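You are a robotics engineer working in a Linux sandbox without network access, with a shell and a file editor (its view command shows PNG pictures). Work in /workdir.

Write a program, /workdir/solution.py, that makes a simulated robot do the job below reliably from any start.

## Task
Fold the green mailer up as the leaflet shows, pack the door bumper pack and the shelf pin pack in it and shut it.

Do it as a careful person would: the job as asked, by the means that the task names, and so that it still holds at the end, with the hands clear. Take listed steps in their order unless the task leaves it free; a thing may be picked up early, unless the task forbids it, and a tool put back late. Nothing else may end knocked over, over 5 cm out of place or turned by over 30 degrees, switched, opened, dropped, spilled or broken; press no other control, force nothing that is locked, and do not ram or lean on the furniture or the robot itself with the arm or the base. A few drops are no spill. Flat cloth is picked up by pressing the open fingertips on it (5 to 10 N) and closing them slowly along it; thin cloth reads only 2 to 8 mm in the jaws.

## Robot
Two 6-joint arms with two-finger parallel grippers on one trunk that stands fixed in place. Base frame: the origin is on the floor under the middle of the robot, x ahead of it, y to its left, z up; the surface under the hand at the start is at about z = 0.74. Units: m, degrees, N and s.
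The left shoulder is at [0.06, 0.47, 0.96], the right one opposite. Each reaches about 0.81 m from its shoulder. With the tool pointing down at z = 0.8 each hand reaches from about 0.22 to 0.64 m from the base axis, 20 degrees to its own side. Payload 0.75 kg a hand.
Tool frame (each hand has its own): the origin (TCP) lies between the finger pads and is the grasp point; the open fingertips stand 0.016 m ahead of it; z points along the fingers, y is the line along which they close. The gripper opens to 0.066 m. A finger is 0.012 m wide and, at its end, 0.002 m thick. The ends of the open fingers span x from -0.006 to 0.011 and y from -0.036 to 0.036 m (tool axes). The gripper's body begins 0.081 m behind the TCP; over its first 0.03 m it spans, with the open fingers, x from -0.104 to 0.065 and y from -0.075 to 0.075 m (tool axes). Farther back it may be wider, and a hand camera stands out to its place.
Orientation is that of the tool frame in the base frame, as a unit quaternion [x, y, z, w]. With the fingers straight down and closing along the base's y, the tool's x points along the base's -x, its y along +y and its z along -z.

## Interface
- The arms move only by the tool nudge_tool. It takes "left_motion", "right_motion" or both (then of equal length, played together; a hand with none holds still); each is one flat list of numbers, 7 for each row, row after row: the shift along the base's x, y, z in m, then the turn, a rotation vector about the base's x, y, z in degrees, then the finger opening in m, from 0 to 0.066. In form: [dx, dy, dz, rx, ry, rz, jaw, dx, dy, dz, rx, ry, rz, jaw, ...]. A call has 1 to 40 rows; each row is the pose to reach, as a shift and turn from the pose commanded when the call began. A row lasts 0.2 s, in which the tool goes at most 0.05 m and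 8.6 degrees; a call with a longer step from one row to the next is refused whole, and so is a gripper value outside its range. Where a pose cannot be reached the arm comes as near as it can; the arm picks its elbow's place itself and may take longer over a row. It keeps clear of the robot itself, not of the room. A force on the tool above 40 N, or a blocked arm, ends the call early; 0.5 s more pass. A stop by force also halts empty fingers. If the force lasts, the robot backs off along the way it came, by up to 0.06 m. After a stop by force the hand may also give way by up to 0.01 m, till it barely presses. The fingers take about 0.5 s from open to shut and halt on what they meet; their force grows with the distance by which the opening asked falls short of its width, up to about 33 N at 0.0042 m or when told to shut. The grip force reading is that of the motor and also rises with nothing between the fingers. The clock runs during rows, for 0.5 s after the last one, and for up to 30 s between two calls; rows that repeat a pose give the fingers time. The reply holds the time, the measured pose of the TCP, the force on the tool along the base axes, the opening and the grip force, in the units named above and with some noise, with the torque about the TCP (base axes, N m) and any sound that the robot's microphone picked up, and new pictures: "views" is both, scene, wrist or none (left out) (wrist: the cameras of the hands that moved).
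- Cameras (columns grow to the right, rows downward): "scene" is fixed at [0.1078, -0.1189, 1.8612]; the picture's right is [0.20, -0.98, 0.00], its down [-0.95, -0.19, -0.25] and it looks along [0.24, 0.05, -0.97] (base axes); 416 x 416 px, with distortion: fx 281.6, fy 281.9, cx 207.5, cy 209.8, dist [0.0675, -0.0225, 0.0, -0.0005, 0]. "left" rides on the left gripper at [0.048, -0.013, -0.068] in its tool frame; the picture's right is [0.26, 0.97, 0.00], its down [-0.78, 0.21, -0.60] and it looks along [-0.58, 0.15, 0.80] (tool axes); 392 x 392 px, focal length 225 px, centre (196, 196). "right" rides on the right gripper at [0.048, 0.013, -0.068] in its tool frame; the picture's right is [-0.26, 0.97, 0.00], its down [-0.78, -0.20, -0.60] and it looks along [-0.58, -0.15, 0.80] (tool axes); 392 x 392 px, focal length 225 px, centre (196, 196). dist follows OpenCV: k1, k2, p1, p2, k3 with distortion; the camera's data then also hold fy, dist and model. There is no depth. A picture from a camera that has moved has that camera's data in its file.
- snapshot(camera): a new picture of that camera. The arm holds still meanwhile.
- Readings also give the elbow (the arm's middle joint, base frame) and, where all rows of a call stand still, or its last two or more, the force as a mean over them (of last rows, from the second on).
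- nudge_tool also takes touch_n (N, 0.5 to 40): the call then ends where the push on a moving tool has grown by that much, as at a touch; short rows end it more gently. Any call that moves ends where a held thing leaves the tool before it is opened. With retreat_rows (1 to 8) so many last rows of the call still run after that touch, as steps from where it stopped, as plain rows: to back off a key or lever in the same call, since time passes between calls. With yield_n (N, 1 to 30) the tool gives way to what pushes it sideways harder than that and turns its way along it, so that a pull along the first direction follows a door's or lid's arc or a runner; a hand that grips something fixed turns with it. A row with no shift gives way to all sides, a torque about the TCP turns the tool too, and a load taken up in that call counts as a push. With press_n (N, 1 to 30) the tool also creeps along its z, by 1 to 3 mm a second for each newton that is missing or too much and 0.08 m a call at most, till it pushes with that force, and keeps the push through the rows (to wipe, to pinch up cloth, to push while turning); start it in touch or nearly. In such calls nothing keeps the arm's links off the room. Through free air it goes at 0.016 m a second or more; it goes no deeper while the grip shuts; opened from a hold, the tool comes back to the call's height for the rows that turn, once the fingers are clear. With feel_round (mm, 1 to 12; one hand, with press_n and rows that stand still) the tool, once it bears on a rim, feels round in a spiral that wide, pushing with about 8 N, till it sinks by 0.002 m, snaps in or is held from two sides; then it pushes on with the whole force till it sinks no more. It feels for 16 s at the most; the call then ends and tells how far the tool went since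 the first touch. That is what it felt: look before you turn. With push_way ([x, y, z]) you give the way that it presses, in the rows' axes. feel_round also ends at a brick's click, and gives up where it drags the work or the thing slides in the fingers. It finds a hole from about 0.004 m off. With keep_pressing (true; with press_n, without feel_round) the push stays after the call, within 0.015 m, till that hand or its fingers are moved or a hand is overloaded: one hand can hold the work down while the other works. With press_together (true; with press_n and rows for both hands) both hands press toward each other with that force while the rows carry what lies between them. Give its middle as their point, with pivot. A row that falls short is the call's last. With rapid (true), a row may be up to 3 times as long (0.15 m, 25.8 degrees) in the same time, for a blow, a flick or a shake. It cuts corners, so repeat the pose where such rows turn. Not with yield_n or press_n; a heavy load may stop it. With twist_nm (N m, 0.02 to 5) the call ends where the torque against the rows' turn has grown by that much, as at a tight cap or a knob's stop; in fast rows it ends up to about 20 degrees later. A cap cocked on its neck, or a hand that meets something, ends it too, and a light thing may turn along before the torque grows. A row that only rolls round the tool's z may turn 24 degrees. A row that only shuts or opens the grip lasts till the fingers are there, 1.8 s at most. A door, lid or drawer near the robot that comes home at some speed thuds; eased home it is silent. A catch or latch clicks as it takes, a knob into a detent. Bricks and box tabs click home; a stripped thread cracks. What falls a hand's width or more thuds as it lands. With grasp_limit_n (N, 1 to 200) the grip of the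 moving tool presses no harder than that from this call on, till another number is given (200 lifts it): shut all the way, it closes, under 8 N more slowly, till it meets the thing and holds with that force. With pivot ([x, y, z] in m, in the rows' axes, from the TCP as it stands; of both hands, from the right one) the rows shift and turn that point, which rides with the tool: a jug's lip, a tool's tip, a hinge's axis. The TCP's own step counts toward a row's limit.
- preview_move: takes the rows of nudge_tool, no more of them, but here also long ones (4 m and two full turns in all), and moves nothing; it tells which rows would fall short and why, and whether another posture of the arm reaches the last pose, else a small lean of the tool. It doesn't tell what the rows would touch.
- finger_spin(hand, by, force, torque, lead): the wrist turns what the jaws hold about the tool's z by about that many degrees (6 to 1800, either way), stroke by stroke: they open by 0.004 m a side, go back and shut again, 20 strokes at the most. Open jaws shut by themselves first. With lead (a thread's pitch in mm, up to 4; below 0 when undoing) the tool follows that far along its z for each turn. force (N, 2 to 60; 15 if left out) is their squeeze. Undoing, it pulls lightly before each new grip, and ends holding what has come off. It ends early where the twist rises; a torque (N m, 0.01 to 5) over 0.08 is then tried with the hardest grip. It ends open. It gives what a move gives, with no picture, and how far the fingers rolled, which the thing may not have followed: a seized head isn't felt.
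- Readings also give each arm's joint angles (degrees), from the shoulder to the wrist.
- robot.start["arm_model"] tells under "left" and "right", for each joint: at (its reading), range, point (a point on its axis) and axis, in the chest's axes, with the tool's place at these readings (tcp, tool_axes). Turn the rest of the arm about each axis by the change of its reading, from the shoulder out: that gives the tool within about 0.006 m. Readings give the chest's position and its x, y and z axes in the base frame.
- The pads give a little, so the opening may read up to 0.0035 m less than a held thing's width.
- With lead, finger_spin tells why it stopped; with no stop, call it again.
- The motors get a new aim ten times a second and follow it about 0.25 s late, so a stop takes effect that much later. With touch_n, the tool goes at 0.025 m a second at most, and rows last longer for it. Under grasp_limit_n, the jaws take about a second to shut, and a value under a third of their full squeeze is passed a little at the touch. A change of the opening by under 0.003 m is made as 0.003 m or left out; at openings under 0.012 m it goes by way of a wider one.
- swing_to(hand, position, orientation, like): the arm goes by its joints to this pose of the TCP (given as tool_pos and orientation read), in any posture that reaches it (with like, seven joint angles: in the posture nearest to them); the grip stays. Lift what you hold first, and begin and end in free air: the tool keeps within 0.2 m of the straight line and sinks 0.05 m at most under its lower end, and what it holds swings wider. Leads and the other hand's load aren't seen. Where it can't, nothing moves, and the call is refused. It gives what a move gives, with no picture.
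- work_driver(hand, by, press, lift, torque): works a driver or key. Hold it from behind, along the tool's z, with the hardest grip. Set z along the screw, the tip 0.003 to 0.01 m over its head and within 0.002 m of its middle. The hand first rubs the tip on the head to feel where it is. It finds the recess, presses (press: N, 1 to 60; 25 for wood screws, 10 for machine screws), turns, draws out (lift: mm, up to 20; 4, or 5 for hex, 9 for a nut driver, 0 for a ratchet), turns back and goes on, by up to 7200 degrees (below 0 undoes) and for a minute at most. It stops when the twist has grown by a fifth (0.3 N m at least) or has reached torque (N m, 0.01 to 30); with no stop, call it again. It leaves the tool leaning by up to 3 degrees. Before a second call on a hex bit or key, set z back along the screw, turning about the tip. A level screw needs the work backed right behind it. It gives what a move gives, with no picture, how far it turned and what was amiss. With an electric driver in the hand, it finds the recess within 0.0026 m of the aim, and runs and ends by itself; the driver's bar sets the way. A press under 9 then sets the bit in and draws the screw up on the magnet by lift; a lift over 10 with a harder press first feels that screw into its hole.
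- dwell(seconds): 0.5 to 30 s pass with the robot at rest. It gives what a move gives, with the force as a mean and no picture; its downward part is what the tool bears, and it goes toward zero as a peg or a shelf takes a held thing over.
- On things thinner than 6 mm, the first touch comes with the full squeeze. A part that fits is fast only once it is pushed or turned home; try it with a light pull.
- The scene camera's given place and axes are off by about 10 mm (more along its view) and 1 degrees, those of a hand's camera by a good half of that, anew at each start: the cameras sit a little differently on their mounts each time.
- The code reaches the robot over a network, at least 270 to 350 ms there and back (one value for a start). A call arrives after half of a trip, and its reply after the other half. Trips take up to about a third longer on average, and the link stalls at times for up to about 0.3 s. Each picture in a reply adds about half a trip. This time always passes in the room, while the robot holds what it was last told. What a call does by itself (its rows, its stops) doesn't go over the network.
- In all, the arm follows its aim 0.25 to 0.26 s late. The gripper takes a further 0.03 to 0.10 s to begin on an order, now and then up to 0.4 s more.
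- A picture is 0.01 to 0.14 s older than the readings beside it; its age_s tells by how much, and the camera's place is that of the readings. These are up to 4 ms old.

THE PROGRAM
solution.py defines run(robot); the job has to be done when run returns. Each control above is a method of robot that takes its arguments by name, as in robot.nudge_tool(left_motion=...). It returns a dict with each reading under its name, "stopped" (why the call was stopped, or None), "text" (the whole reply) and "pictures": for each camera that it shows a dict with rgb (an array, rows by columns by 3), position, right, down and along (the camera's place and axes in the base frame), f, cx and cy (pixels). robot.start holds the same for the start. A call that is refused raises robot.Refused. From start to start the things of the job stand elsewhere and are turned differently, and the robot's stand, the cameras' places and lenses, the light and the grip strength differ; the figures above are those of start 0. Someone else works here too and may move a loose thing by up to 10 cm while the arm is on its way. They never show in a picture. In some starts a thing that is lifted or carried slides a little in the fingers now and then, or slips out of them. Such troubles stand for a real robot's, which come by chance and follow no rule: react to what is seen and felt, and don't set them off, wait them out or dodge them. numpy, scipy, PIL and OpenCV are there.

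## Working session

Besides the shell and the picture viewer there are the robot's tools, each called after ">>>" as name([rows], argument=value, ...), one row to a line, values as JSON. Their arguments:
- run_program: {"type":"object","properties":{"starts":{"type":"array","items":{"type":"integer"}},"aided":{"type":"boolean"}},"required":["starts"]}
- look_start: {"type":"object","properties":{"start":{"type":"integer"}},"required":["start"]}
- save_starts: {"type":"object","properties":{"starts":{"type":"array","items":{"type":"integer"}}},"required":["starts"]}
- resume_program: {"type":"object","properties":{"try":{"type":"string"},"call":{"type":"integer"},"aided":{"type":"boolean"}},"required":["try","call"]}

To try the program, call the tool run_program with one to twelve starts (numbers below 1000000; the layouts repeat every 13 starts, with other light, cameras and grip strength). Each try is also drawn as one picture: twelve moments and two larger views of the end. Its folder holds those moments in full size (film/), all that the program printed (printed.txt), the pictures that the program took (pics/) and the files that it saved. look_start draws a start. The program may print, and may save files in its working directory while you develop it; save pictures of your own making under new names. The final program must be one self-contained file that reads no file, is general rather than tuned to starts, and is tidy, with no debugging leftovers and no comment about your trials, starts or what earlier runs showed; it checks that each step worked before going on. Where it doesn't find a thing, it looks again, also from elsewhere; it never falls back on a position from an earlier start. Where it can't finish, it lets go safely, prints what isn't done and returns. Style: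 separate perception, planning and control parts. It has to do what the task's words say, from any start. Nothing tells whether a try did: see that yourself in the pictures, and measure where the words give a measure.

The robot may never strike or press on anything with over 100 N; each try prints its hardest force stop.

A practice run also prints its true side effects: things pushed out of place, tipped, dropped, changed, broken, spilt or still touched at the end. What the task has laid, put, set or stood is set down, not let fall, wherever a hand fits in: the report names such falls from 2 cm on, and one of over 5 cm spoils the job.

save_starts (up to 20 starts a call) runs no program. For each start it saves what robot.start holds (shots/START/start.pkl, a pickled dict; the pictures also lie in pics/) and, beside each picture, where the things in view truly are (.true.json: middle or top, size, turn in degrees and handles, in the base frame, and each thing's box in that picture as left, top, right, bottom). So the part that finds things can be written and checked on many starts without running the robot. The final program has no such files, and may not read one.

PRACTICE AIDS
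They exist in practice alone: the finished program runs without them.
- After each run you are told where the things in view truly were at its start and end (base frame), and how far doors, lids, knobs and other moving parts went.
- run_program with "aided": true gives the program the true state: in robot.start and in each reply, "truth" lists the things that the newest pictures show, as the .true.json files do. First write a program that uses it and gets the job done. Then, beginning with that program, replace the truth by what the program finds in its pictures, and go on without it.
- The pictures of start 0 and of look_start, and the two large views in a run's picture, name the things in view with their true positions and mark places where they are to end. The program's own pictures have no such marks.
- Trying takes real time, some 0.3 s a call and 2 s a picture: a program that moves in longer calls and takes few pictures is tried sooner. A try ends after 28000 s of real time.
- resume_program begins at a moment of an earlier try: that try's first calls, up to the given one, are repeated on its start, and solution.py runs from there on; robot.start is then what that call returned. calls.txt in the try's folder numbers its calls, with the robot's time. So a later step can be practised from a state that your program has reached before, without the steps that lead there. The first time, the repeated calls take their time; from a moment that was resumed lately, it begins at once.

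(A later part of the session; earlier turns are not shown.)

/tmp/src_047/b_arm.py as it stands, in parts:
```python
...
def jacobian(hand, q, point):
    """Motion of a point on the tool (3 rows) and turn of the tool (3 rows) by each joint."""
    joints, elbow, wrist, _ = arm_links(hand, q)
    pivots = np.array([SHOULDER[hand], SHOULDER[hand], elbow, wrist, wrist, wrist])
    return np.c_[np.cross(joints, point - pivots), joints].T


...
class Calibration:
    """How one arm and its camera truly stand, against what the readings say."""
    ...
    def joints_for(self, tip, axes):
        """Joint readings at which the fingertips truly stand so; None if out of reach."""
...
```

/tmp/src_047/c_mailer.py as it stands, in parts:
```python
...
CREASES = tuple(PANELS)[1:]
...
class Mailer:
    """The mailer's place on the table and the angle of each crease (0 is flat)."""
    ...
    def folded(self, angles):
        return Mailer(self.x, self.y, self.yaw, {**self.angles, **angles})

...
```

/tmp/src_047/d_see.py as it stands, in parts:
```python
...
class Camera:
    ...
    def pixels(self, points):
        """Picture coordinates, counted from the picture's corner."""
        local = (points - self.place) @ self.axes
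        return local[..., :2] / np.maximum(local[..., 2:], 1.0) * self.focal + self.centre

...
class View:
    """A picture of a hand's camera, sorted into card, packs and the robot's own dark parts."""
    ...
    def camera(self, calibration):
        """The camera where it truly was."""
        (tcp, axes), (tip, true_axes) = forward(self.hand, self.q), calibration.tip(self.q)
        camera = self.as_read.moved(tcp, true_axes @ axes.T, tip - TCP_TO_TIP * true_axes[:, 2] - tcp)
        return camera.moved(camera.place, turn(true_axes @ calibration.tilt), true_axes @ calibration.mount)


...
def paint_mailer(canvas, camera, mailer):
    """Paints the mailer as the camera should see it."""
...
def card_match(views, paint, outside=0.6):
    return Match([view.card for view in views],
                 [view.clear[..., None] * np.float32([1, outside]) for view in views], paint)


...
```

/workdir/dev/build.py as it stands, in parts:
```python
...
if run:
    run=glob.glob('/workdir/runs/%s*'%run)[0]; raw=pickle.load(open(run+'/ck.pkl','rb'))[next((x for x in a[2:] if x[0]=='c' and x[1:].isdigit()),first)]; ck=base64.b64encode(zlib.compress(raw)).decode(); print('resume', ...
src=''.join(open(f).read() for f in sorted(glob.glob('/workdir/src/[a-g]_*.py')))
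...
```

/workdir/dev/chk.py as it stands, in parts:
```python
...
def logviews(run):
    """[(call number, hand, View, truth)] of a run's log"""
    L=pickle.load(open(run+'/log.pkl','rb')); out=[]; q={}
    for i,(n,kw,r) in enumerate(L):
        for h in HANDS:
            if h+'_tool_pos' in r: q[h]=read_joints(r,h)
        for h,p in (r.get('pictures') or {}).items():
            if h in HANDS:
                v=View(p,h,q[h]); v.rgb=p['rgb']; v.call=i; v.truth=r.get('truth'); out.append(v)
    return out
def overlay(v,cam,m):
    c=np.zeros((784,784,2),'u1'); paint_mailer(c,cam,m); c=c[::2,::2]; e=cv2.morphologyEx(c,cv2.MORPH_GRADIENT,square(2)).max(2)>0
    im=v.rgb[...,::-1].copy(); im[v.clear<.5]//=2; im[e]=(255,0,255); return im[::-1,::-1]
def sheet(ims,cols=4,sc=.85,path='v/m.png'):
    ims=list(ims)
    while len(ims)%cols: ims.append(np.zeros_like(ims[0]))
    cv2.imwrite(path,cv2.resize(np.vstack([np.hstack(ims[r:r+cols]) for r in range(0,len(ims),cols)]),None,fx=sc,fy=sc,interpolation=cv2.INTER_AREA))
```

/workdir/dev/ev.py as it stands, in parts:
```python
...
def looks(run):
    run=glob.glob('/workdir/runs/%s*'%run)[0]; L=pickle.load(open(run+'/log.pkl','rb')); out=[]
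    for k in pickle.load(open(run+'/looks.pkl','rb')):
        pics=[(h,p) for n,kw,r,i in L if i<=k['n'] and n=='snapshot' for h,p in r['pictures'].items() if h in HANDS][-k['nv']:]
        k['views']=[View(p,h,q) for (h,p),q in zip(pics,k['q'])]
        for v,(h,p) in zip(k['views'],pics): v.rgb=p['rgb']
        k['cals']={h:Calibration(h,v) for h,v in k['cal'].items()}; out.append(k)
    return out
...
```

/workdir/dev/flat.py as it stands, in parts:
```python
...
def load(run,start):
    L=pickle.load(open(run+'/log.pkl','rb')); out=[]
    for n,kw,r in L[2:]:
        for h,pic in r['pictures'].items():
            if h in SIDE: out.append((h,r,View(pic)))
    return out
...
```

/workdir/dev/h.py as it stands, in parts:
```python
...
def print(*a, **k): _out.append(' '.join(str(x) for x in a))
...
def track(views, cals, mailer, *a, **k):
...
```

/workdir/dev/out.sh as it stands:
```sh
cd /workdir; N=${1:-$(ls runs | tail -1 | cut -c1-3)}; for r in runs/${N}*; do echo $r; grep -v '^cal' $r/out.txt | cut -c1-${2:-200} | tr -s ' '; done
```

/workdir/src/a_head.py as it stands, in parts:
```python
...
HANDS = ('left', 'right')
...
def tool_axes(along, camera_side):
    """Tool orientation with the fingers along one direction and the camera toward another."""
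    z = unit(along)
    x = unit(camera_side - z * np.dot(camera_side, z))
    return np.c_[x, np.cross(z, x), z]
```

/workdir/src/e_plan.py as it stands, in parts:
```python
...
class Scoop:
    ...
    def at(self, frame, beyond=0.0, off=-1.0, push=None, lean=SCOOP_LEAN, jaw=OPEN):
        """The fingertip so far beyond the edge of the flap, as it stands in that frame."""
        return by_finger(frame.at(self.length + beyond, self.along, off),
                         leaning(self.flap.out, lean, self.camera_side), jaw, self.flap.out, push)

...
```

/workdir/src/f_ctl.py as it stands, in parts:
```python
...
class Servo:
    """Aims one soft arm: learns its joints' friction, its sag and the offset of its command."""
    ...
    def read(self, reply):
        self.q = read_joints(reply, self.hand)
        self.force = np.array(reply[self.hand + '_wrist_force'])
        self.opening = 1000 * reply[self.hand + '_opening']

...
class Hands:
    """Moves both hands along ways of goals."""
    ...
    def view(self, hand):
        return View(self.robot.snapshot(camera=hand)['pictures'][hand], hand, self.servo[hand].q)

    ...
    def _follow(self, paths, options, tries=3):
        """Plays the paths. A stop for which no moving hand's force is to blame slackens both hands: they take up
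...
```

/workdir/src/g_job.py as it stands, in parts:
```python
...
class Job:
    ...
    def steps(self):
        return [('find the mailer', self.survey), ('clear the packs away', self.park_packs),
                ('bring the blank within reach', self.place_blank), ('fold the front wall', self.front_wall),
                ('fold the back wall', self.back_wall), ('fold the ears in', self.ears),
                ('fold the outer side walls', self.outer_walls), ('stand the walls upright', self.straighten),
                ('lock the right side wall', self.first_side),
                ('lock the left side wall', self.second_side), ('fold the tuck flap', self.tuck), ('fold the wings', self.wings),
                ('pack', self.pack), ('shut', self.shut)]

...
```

>>> resume_program(try="048_start15", call=63, aided=true)

```text
start 15: the program ran to its end; ended at 333 s after 70 calls; force stops 0; side effects: none; picture: runs/049_start15/film.png
truly, at the start (base frame, m): green mailer middle [0.391, 0.169, 0.741], turned -59.0 degrees; door bumper pack middle [0.458, -0.232, 0.749], turned -157.0 degrees; green mailer inside top [0.394, 0.171, 0.743], turned -59.0 degrees; shelf pin pack middle [0.522, 0.496, 0.749], turned 164.0 degrees; green mailer left outer wall middle [0.321, 0.284, 0.741], turned to 0.0 degrees (shut 90.0, open 0.0); green mailer right front ear middle [0.378, 0.01, 0.741], turned to -0.0 degrees (shut 90.0, open 0.0); green mailer left wall top middle [0.302, 0.314, 0.741], turned to 0.0 degrees (shut 90.0, open 0.0); green mailer left inner wall middle [0.285, 0.343, 0.741], turned to 0.0 degrees (shut 90.0, open 0.0); green mailer left front ear middle [0.243, 0.229, 0.741], turned to -0.0 degrees (shut 90.0, open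 0.0); green mailer left back ear middle [0.404, 0.328, 0.741], turned to 0.0 degrees (shut 90.0, open 0.0); green mailer front wall middle [0.31, 0.119, 0.741], turned to 0.0 degrees (shut 90.0, open 0.0); green mailer back wall middle [0.473, 0.219, 0.741], turned to -0.0 degrees (shut 90.0, open 0.0); green mailer right outer wall middle [0.461, 0.054, 0.741], turned to 0.0 degrees (shut 90.0, open 0.0); green mailer right wall top middle [0.48, 0.024, 0.741], turned to 0.0 degrees (shut 90.0, open 0.0); green mailer right inner wall middle [0.497, -0.005, 0.741], turned to 0.0 degrees (shut 90.0, open 0.0); green mailer left lid wing middle [0.493, 0.367, 0.741], turned to 0.0 degrees (shut 90.0, open 0.0)
truly, at the end (base frame, m): green mailer middle [0.408, 0.066, 0.742], turned -82.0 degrees; door bumper pack middle [0.356, -0.376, 0.749], turned 179.0 degrees; green mailer inside top [0.412, 0.066, 0.743], turned -82.0 degrees; shelf pin pack middle [0.522, 0.496, 0.749], turned 164.0 degrees; green mailer left outer wall middle [0.39, 0.2, 0.741], turned to -0.0 degrees (shut 90.0, open 0.0); green mailer right outer wall middle [0.427, -0.068, 0.741], turned to -0.0 degrees (shut 90.0, open 0.0); green mailer left wall top middle [0.386, 0.234, 0.742], turned to 0.1 degrees (shut 90.0, open 0.0); green mailer right wall top middle [0.431, -0.103, 0.742], turned to 0.2 degrees (shut 90.0, open 0.0); green mailer left inner wall middle [0.381, 0.268, 0.742], turned to 0.1 degrees (shut 90.0, open 0.0); green mailer right inner wall middle [0.436, -0.137, 0.742], turned to 0.0 degrees (shut 90.0, open 0.0); green mailer left front ear middle [0.298, 0.181, 0.742], turned to 0.0 degrees (shut 90.0, open 0.0); green mailer right back ear middle [0.519, -0.049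, 0.742], turned to 0.2 degrees (shut 90.0, open 0.0); green mailer right front ear middle [0.332, -0.074, 0.742], turned to 0.0 degrees (shut 90.0, open 0.0); green mailer left back ear middle [0.484, 0.206, 0.742], turned to 0.0 degrees (shut 90.0, open 0.0); green mailer back wall middle [0.503, 0.079, 0.742], turned to 0.0 degrees (shut 90.0, open 0.0); green mailer front wall middle [0.314, 0.053, 0.742], turned to 0.0 degrees (shut 90.0, open 0.0)
truly, parts that move: green mailer left outer wall turns from 90 (shut) to 0 (open) degrees: 0 at the start, 0 to 0 on the way, -0 at the end; green mailer right front ear turns from 90 (shut) to 0 (open) degrees: -0 at the start, -0 to -0 on the way, 0 at the end; green mailer left wall top turns from 90 (shut) to 0 (open) degrees: 0 at the start, -0.1 to 0.2 on the way, 0.1 at the end; green mailer left inner wall turns from 90 (shut) to 0 (open) degrees: 0 at the start, 0 to 0.1 on the way, 0.1 at the end; green mailer left front ear turns from 90 (shut) to 0 (open) degrees: -0 at the start, -0 to -0 on the way, 0 at the end; green mailer left back ear turns from 90 (shut) to 0 (open) degrees: 0 at the start, 0 to 0 on the way, 0 at the end; green mailer front wall turns from 90 (shut) to 0 (open) degrees: 0 at the start, 0 to 0 on the way, 0 at the end; green mailer back wall turns from 90 (shut) to 0 (open) degrees: -0 at the start, -0 to -0 on the way, 0 at the end
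```

```bash
cd /workdir && sh dev/out.sh "" 260
```

```text
runs/049_start15
== step 3 x call 63 t 177
out22 @368 29 -84.8 moved [ 70.9 121.9] slip [ 7.8 35.8] Fz0 [np.float64(4.1), np.float64(5.2)] F [ 0.8 7.8 14.9] [5.8 2.8 6.9] miss [9.3 6.2 1. ] [ 3.8 -2.1 1.8]
out22 @405 70 -80.7 moved [52.3 64.7] slip [4.8 3. ] Fz0 [np.float64(5.2), np.float64(3.0)] F [-1.6 -1.2 4.1] [-5.5 -3.9 10. ] miss [2.1 4.1 1.1] [1.9 1.5 1.7]
upright @360 21 -86.0 moved [57.4 96.6] slip [ 0.4 21.9] Fz0 [np.float64(6.7), np.float64(8.5)] F [ 1.6 8.7 14.6] [6.3 4.2 7. ] miss [6.3 6. 0.7] [ 4.4 -2.7 1.3]
upright @405 67 -81.3 moved [68.2 75.6] slip [12.9 3.1] Fz0 [np.float64(9.1), np.float64(12.5)] F [0.9 0.8 4.9] [-7.8 -9.8 12.8] miss [6.1 9.2 0.7] [ 0.1 -1.6 1.2]
open @362 24 -86.3 moved [61.6 95.5] slip [ 9.5 26.4] Fz0 [np.float64(6.5), np.float64(6.1)] F [2.3 4.8 6.7] [4.2 2.8 6.5] miss [2.7 1.9 0.7] [ 2.7 -2.8 1.6]
open @405 66 -82.8 moved [63.5 72.1] slip [12.2 6.8] Fz0 [np.float64(6.2), np.float64(7.6)] F [1.1 0.2 3.6] [-9. -8.6 14.2] miss [6.5 8.1 0.8] [-1.6 0.6 1.5]
leanx @361 23 -87.6 moved [52.6 92. ] slip [ 0.6 22.7] Fz0 [np.float64(9.1), np.float64(6.7)] F [ 1.9 7.8 16.3] [4.8 3.5 7.1] miss [11.1 7.4 2.5] [ 4.4 -1.2 3.1]
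leanx @404 65 -82.1 moved [64.4 77.2] slip [13.9 6.9] Fz0 [np.float64(4.4), np.float64(7.4)] F [ 1.7 -0.9 4.9] [ -8.9 -10. 13.1] miss [6.4 9.8 0.9] [ 0.9 -0.9 1.6]
up15 @354 19 -88.3 moved [59.6 92.5] slip [ 1.8 13.2] Fz0 [np.float64(12.0), np.float64(15.8)] F [ 4.9 6.4 19.7] [ 8.2 5.5 11.3] miss [4.6 2.6 0.7] [ 2.8 -3.1 1.2]
up15 @407 66 -82.0 moved [76.2 85.6] slip [17.5 3.9] Fz0 [np.float64(13.2), np.float64(11.7)] F [-0.8 0.9 10.8] [-11.5 -11.5 22.5] miss [10.1 15.3 0.7] [-1.3 0.6 1.3]
== end call 133 t 332
```

```bash
cd /workdir && cat > /tmp/a.py <<'E'
exec(open('/workdir/dev/chk.py').read())
def C(h,p,ax):
    q=Calibration(h).joints_for(p,ax)
    if q is None: return None
    J=jacobian(h,q,p)[:3]; return J@np.diag(Servo.GIVE)@J.T
for p in ((330,40),(345,209),(400,200),(400,290),(280,150)):
    for lean in ((0,0),(0,22),(22,0),(-15,0),(0,-15),(15,15)):
        ax=tool_axes(-np.array([np.tan(np.radians(lean[0])),np.tan(np.radians(lean[1])),1]),-X); c=C('left',np.r_[p,743.],ax)
        if c is not None: print(p,lean,'Czz %.2f'%c[2,2],'ratio x %.2f y %.2f'%(c[2,0]/c[2,2],c[2,1]/c[2,2]),'Cxx %.2f Cyy %.2f'%(c[0,0],c[1,1]))
E
python3 /tmp/a.py
```

```text
(330, 40) (0, 0) Czz 1.22 ratio x 0.33 y -0.52 Cxx 2.43 Cyy 1.57
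(330, 40) (0, 22) Czz 1.27 ratio x 0.41 y -0.55 Cxx 2.44 Cyy 1.37
(330, 40) (22, 0) Czz 1.22 ratio x 0.22 y -0.46 Cxx 2.46 Cyy 1.50
(330, 40) (-15, 0) Czz 1.24 ratio x 0.33 y -0.56 Cxx 2.28 Cyy 1.64
(330, 40) (0, -15) Czz 1.20 ratio x 0.29 y -0.42 Cxx 2.49 Cyy 1.51
(330, 40) (15, 15) Czz 1.23 ratio x 0.32 y -0.52 Cxx 2.48 Cyy 1.45
(345, 209) (0, 0) Czz 0.70 ratio x 0.64 y -0.58 Cxx 1.44 Cyy 1.48
(345, 209) (0, 22) Czz 0.71 ratio x 0.72 y -0.52 Cxx 1.65 Cyy 1.17
(345, 209) (22, 0) Czz 0.70 ratio x 0.43 y -0.46 Cxx 1.49 Cyy 1.50
(345, 209) (-15, 0) Czz 0.72 ratio x 0.62 y -0.68 Cxx 1.19 Cyy 1.64
(345, 209) (0, -15) Czz 0.69 ratio x 0.54 y -0.47 Cxx 1.40 Cyy 1.59
(345, 209) (15, 15) Czz 0.70 ratio x 0.58 y -0.52 Cxx 1.60 Cyy 1.32
(400, 200) (0, 0) Czz 0.89 ratio x 0.59 y -0.47 Cxx 1.54 Cyy 1.78
(400, 200) (0, 22) Czz 0.90 ratio x 0.66 y -0.43 Cxx 1.71 Cyy 1.50
(400, 200) (22, 0) Czz 0.88 ratio x 0.41 y -0.39 Cxx 1.53 Cyy 1.83
(400, 200) (-15, 0) Czz 0.92 ratio x 0.60 y -0.55 Cxx 1.34 Cyy 1.86
(400, 200) (0, -15) Czz 0.88 ratio x 0.52 y -0.38 Cxx 1.50 Cyy 1.86
(400, 200) (15, 15) Czz 0.89 ratio x 0.53 y -0.44 Cxx 1.63 Cyy 1.68
(400, 290) (0, 0) Czz 0.70 ratio x 0.77 y -0.41 Cxx 1.31 Cyy 1.60
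(400, 290) (0, 22) Czz 0.69 ratio x 0.79 y -0.33 Cxx 1.45 Cyy 1.39
(400, 290) (22, 0) Czz 0.69 ratio x 0.51 y -0.31 Cxx 1.25 Cyy 1.74
(400, 290) (-15, 0) Czz 0.73 ratio x 0.80 y -0.52 Cxx 1.12 Cyy 1.67
(400, 290) (0, -15) Czz 0.69 ratio x 0.67 y -0.35 Cxx 1.21 Cyy 1.75
(400, 290) (15, 15) Czz 0.69 ratio x 0.64 y -0.36 Cxx 1.37 Cyy 1.57
(280, 150) (0, 0) Czz 0.71 ratio x 0.49 y -0.71 Cxx 1.57 Cyy 1.37
(280, 150) (0, 22) Czz 0.73 ratio x 0.60 y -0.68 Cxx 1.79 Cyy 1.03
(280, 150) (22, 0) Czz 0.71 ratio x 0.34 y -0.57 Cxx 1.71 Cyy 1.28
(280, 150) (-15, 0) Czz 0.72 ratio x 0.44 y -0.78 Cxx 1.35 Cyy 1.52
(280, 150) (0, -15) Czz 0.70 ratio x 0.41 y -0.56 Cxx 1.62 Cyy 1.40
(280, 150) (15, 15) Czz 0.70 ratio x 0.49 y -0.65 Cxx 1.78 Cyy 1.13
```

```bash
cd /workdir
python3 - <<'E'
import pickle
K=pickle.load(open('/workdir/runs/048_start19/looks.pkl','rb')); print([(i,k['n'],k['nv']) for i,k in enumerate(K)])
E
python3 - <<'E'
exec(open('/workdir/dev/ev.py').read().split("if __name__")[0])
K=looks('048_start19'); K2=[k for k in K if k['nv']==2]; print([k['n'] for k in K2])
ims=[v.rgb[::-1,::-1,::-1] for k in [K2[i] for i in (4,7,11,13,15,17)] for v in k['views']]
sheet(ims,4,1.0)
E
```

```text
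[(0, 30, 2), (1, 53, 2), (2, 63, 2), (3, 73, 2), (4, 81, 1), (5, 87, 1), (6, 93, 1), (7, 103, 2), (8, 113, 2), (9, 123, 2), (10, 131, 1), (11, 137, 1), (12, 167, 2), (13, 177, 2), (14, 203, 2), (15, 229, 2), (16, 238, 1), (17, 244, 1), (18, 255, 2), (19, 264, 1), (20, 270, 1), (21, 281, 2), (22, 292, 2), (23, 301, 1), (24, 318, 2), (25, 327, 1), (26, 344, 2), (27, 363, 2), (28, 382, 2), (29, 401, 2), (30, 420, 2), (31, 439, 2), (32, 466, 2), (33, 470, 2)]
[30, 53, 63, 73, 103, 113, 123, 167, 177, 203, 229, 255, 281, 292, 318, 344, 363, 382, 401, 420, 439, 466, 470]
```

View /workdir/v/m.png

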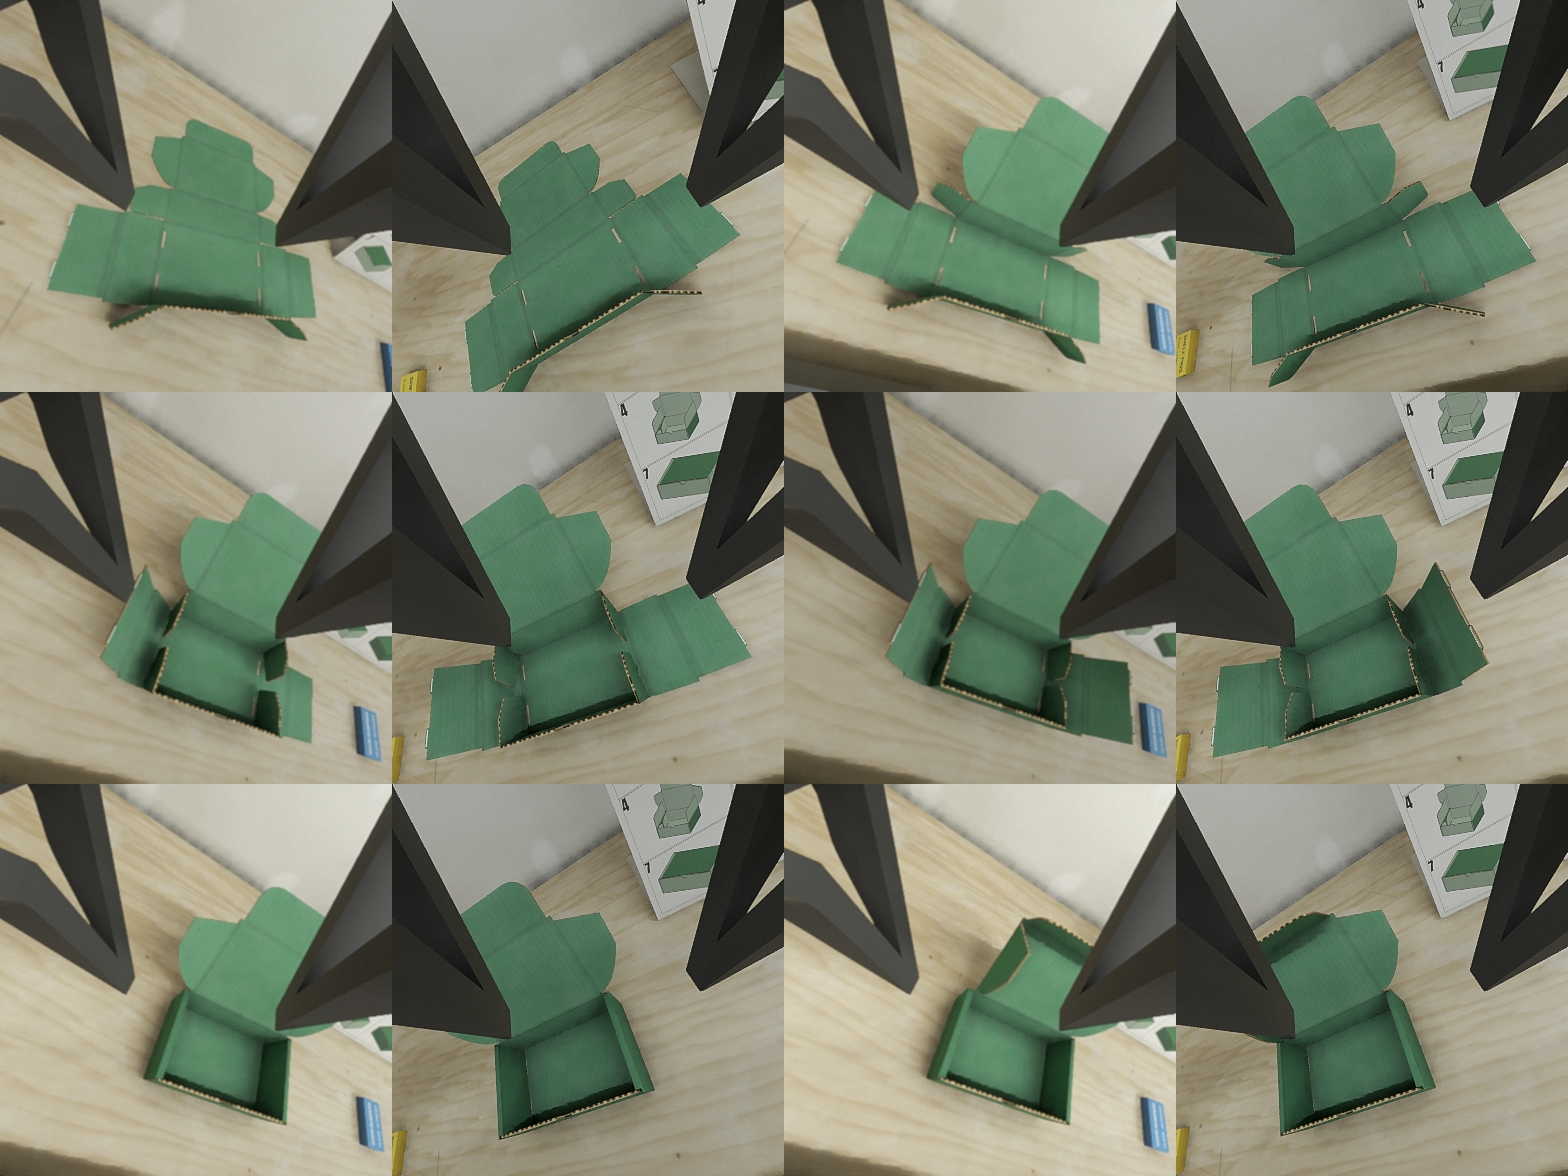

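```bash
cd /workdir && cat > dev/mkset.py <<'E'
# collects looks with fresh truth from runs into /tmp/set.pkl
import sys
exec(open('/workdir/dev/chk.py').read())
TN = lambda n: n + ' wall' if n.split()[-1] in ('front', 'back', 'outer', 'inner') else n.replace('tuck', 'tuck flap').replace('top', 'wall top').replace('wing', 'lid wing')
out=[]
for pat in sys.argv[2:]:
  for run in sorted(glob.glob('/workdir/runs/%s*'%pat)):
    L=pickle.load(open(run+'/log.pkl','rb')); seen=set()
    for k in pickle.load(open(run+'/looks.pkl','rb')):
        S=[(h,p,r) for n,kw,r,i in L if i<=k['n'] and n=='snapshot' for h,p in r['pictures'].items() if h in HANDS][-k['nv']:]
        if 'true' not in k or len(S)<k['nv']: continue
        names={t['name'].replace('green mailer ','') for h,p,r in S for t in r.get('truth') or []}
        k.update(run=run.split('/')[-1],pics=[(h,p) for h,p,r in S],fresh=[n for n in CREASES if TN(n) in names])
        if k['nv']==1 or max(abs(a) for a in k['true'][3].values())>5 or not out or out[-1]['run']!=k['run']: out.append(k)
pickle.dump(out,open(sys.argv[1],'wb')); print(len(out))
E
cat > dev/ev2.py <<'E'
# ev2.py [set] [filter expr] [v]: tracker errors on the set
import sys,os
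os.environ['OMP_NUM_THREADS']=os.environ['OPENBLAS_NUM_THREADS']='1'
exec(open('/workdir/dev/chk.py').read()); cv2.setNumThreads(1)
from multiprocessing import Pool
AB = lambda n: ''.join(w[0] for w in n.split()) if ' ' in n else n
o=dict(a.split('=',1) for a in sys.argv[1:] if '=' in a); K=pickle.load(open(o.get('set','/workdir/dev/set.pkl'),'rb'))
if 'x' in o: exec(open(o['x']).read())
def views(k):
    V=[View(p,h,q) for (h,p),q in zip(k['pics'],k['q'])]
    for v,(h,p) in zip(V,k['pics']): v.rgb=p['rgb']
    return V,{h:Calibration(h,v) for h,v in k['cal'].items()}
def one(i):
    k=K[i]; V,cals=views(k); rng=np.random.default_rng(i); g=Mailer(*k['m']); t=Mailer(*k['true']); t0=time.time()
    g=g.folded({n:g[n]+rng.normal()*1.5 for n in CREASES if abs(g[n])>1.5}).folded({n:0 for n in CREASES if abs(g[n])<=1.5})
    m,d=track(V,cals,g,*k['a'],**k['k'])
    return i,(m.x,m.y,m.yaw,m.angles),d,time.time()-t0
if __name__=='__main__':
    I=[int(x) for x in o['i'].split(',')] if 'i' in o else [i for i,k in enumerate(K) if eval(o.get('f','1'))]
    R=Pool(2).map(one,I,1); E={}; ims=[]
    for i,m,d,dt in R:
        k=K[i]; m=Mailer(*m); t=Mailer(*k['true']); p=(m.x-t.x,m.y-t.y,m.yaw-t.yaw); e={n:m[n]-t[n] for n in k['fresh'] if n in d or abs(t[n])>2}
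        for h in HANDS:
            if h+' top' in e or h+' inner' in e: e[h+' over']=sum(m[h+x]-t[h+x] for x in (' top',' inner')); e.pop(h+' top',0); e.pop(h+' inner',0)
        for n,v in [*e.items(),*zip(('x','y','yaw'),p)]: E.setdefault(n.split(' ',1)[-1],[]).append(v)
        bad=' '.join('%s%+.0f(%.0f~%.1f)'%(AB(n) if 'over' not in n else n[0]+'ov',v,t.angles.get(n,0),d.get(n,0)) for n,v in e.items() if abs(v)>float(o.get('lim',1))*(3 if n in('front','back','lid') else 5))
        if (bad or max(map(abs,p))>3*float(o.get('lim',1)) or 'i' in o) and 'q' not in o: print(i,k['run'][:3],k['run'][9:],k['n'],'v%d'%k['nv'],'%.1f %.1f %.1f'%p,bad)
        if 'i' in o: V,cals=views(k); ims+=[overlay(v,v.camera(cals[v.hand]),t if 'true' in o else m) for v in V]
    print(len(R),'%.1fs'%np.mean([r[3] for r in R]),' | '.join('%s %+.1f±%.1f max %.0f'%(n,np.mean(v),np.std(v),np.abs(v).max()) for n,v in E.items()))
    if ims: sheet(ims,4 if len(ims)>2 else 2,.8 if len(ims)>2 else 1.3)
E
python3 dev/mkset.py dev/set.pkl 036 038 039 043 044 046 047 048_start15 048_start18 048_start19; ls -la dev/set.pkl; time python3 dev/ev2.py q=1; cat > /tmp/x0.py <<'E'
card_match.__defaults__=(0.0,)
E
time python3 dev/ev2.py x=/tmp/x0.py
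```

```text
109
-rw-r--r-- 1 agent agent 80830598 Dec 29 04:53 dev/set.pkl
109 1.1s lid +3.3±11.3 max 57 | front ear -0.6±8.5 max 97 | back ear -0.8±2.6 max 15 | wing -0.2±6.3 max 31 | x +1.0±3.3 max 15 | y +0.4±1.3 max 7 | yaw -0.2±1.2 max 11 | front +1.0±4.6 max 14 | back +0.5±4.0 max 10 | over +1.6±15.4 max 122 | outer -0.3±3.1 max 16 | tuck +3.2±8.8 max 35
3 036 4 232 v1 -0.7 1.0 -0.2 front+14(83~4.0) back-4(76~4.0)
4 036 4 238 v1 -1.1 1.0 -0.4 front+10(83~4.0) lid+3(-39~4.0) rfe+8(102~4.0)
6 036 4 258 v1 -1.6 -0.8 0.6 front+14(83~4.0) rfe+10(102~4.0) lov+6(0~0.0)
7 036 4 264 v1 -1.3 -0.8 0.2 front+13(83~4.0) rfe+8(102~4.0)
8 036 4 270 v1 -1.4 -1.1 0.4 front+10(83~4.0) rfe+11(102~4.0) rov+6(0~0.0)
13 038 4 238 v1 -0.5 1.1 -0.3 back-5(81~4.0)
18 038 4 281 v2 0.4 0.3 -0.0 rov+6(0~0.0)
20 038 4 317 v2 1.1 -0.5 0.2 rov+32(0~0.0)
26 039 4 258 v1 -1.8 -0.7 0.3 back-5(79~4.0)
28 039 4 275 v2 0.8 0.1 -0.1 rov+6(0~0.0)
29 039 4 286 v2 1.0 0.6 -0.1 rov+7(0~0.0)
30 039 4 295 v1 -0.1 0.8 0.3 back+5(87~1.0)
32 043 4 295 v1 1.4 1.3 0.3 front-5(92~1.6) back+5(87~1.1) rfe-7(91~1.9)
33 043 4 312 v2 3.6 0.4 0.6 rbe+9(90~1.6) lov+5(0~0.0)
34 043 4 321 v1 1.9 -4.3 0.3 front-12(91~2.5) back+6(88~0.9) lfe+6(93~2.7)
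35 043 4 338 v2 8.8 0.2 -0.2 lbe+11(90~1.2) rov-6(0~0.0)
36 044 4 360 v2 5.3 0.7 -0.3 lw+7(-4~2.6)
37 044 4 383 v2 5.4 0.3 -0.2 
38 044 4 406 v2 5.5 0.4 -0.3 
39 044 4 426 v2 7.9 0.5 -0.4 
40 044 4 446 v2 9.1 0.5 -0.3 
41 046 4 429 v2 5.6 0.2 -0.4 front-3(90~0.4) back+4(89~0.8)
42 046 4 452 v2 5.5 0.6 -0.3 front-3(90~0.4)
43 047 4 492 v2 3.0 0.7 -0.3 back+3(91~0.5)
44 047 4 496 v2 4.0 0.6 -0.3 back+3(91~0.6) lid+6(91~3.9)
69 048 18 254 v1 0.2 1.0 -0.2 lid+4(-34~4.0)
75 048 18 311 v1 5.7 6.4 0.5 back+11(82~1.4)
77 048 18 337 v1 5.8 -7.9 0.9 back+4(84~1.8) lid+4(-35~3.9) lov+6(0~0.0)
85 048 19 131 v1 0.9 4.2 -1.1 
86 048 19 137 v1 0.7 3.4 -0.8 
92 048 19 244 v1 0.1 1.1 -0.3 front-4(85~4.0)
98 048 19 301 v1 -0.7 -0.8 0.1 front-3(92~3.4) back-8(83~1.3)
100 048 19 327 v1 0.5 -0.1 -1.0 front-5(91~1.7)
101 048 19 344 v2 2.8 -0.0 -0.0 lbe-6(90~1.7)
102 048 19 363 v2 3.2 -0.2 -0.1 lw+6(-4~2.3)
103 048 19 382 v2 2.2 -0.8 -0.0 lbe-5(90~2.3) rbe-5(90~2.0)
105 048 19 420 v2 7.6 -0.6 -0.1 
106 048 19 439 v2 8.1 -0.6 -0.1 
107 048 19 466 v2 -16.0 5.7 1.1 lid+30(55~0.8) tuck+27(59~2.8) lo-17(90~0.8) ro-16(90~0.5) lov+6(0~0.0) rov-11(0~0.0)
108 048 19 470 v2 0.6 0.7 0.2 rov+5(0~0.0)
109 0.9s lid +1.3±4.7 max 30 | front ear +0.5±2.3 max 11 | back ear -0.4±2.0 max 11 | wing +1.0±1.6 max 7 | x +0.8±2.8 max 16 | y +0.3±1.4 max 8 | yaw -0.0±0.3 max 1 | front +0.4±4.4 max 14 | back +0.8±3.5 max 11 | over +1.0±4.0 max 32 | outer -0.4±2.9 max 17 | tuck +1.6±6.6 max 27
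real	0m59.743s
user	1m51.237s
sys	0m2.535s

real	0m53.591s
user	1m42.178s
sys	0m1.958s
```

```bash
cd /workdir && cat > /tmp/a.py <<'E'
import sys; sys.argv=sys.argv[:1]+['x=/tmp/x0.py']
exec(open('/workdir/dev/ev2.py').read().split("if __name__")[0])
ims=[]
for i in (35,105,107):
    k=K[i]; V,cals=views(k); t=Mailer(*k['true'])
    for v in V:
        cam=v.camera(cals[v.hand]); c=np.zeros((784,784,2),'u1'); paint_mailer(c,cam,t); c=cv2.resize(c,(392,392),interpolation=cv2.INTER_AREA)[...,0]/255
        g=v.card[...,0]; d=np.dstack([c*v.clear,g*v.clear,g*v.clear])*255; x,y=cam.pixels(t.at(0,20,40)).astype(int); sl=np.s_[max(y-100,0):max(y-100,0)+200,max(x-100,0):max(x-100,0)+200]
        ims+=[cv2.resize(a[sl][::-1,::-1].astype('u1'),(392,392),interpolation=cv2.INTER_CUBIC) for a in (v.rgb[...,::-1],d)]
sheet(ims,4,1)
E
python3 /tmp/a.py
```

```text
(no output)
```

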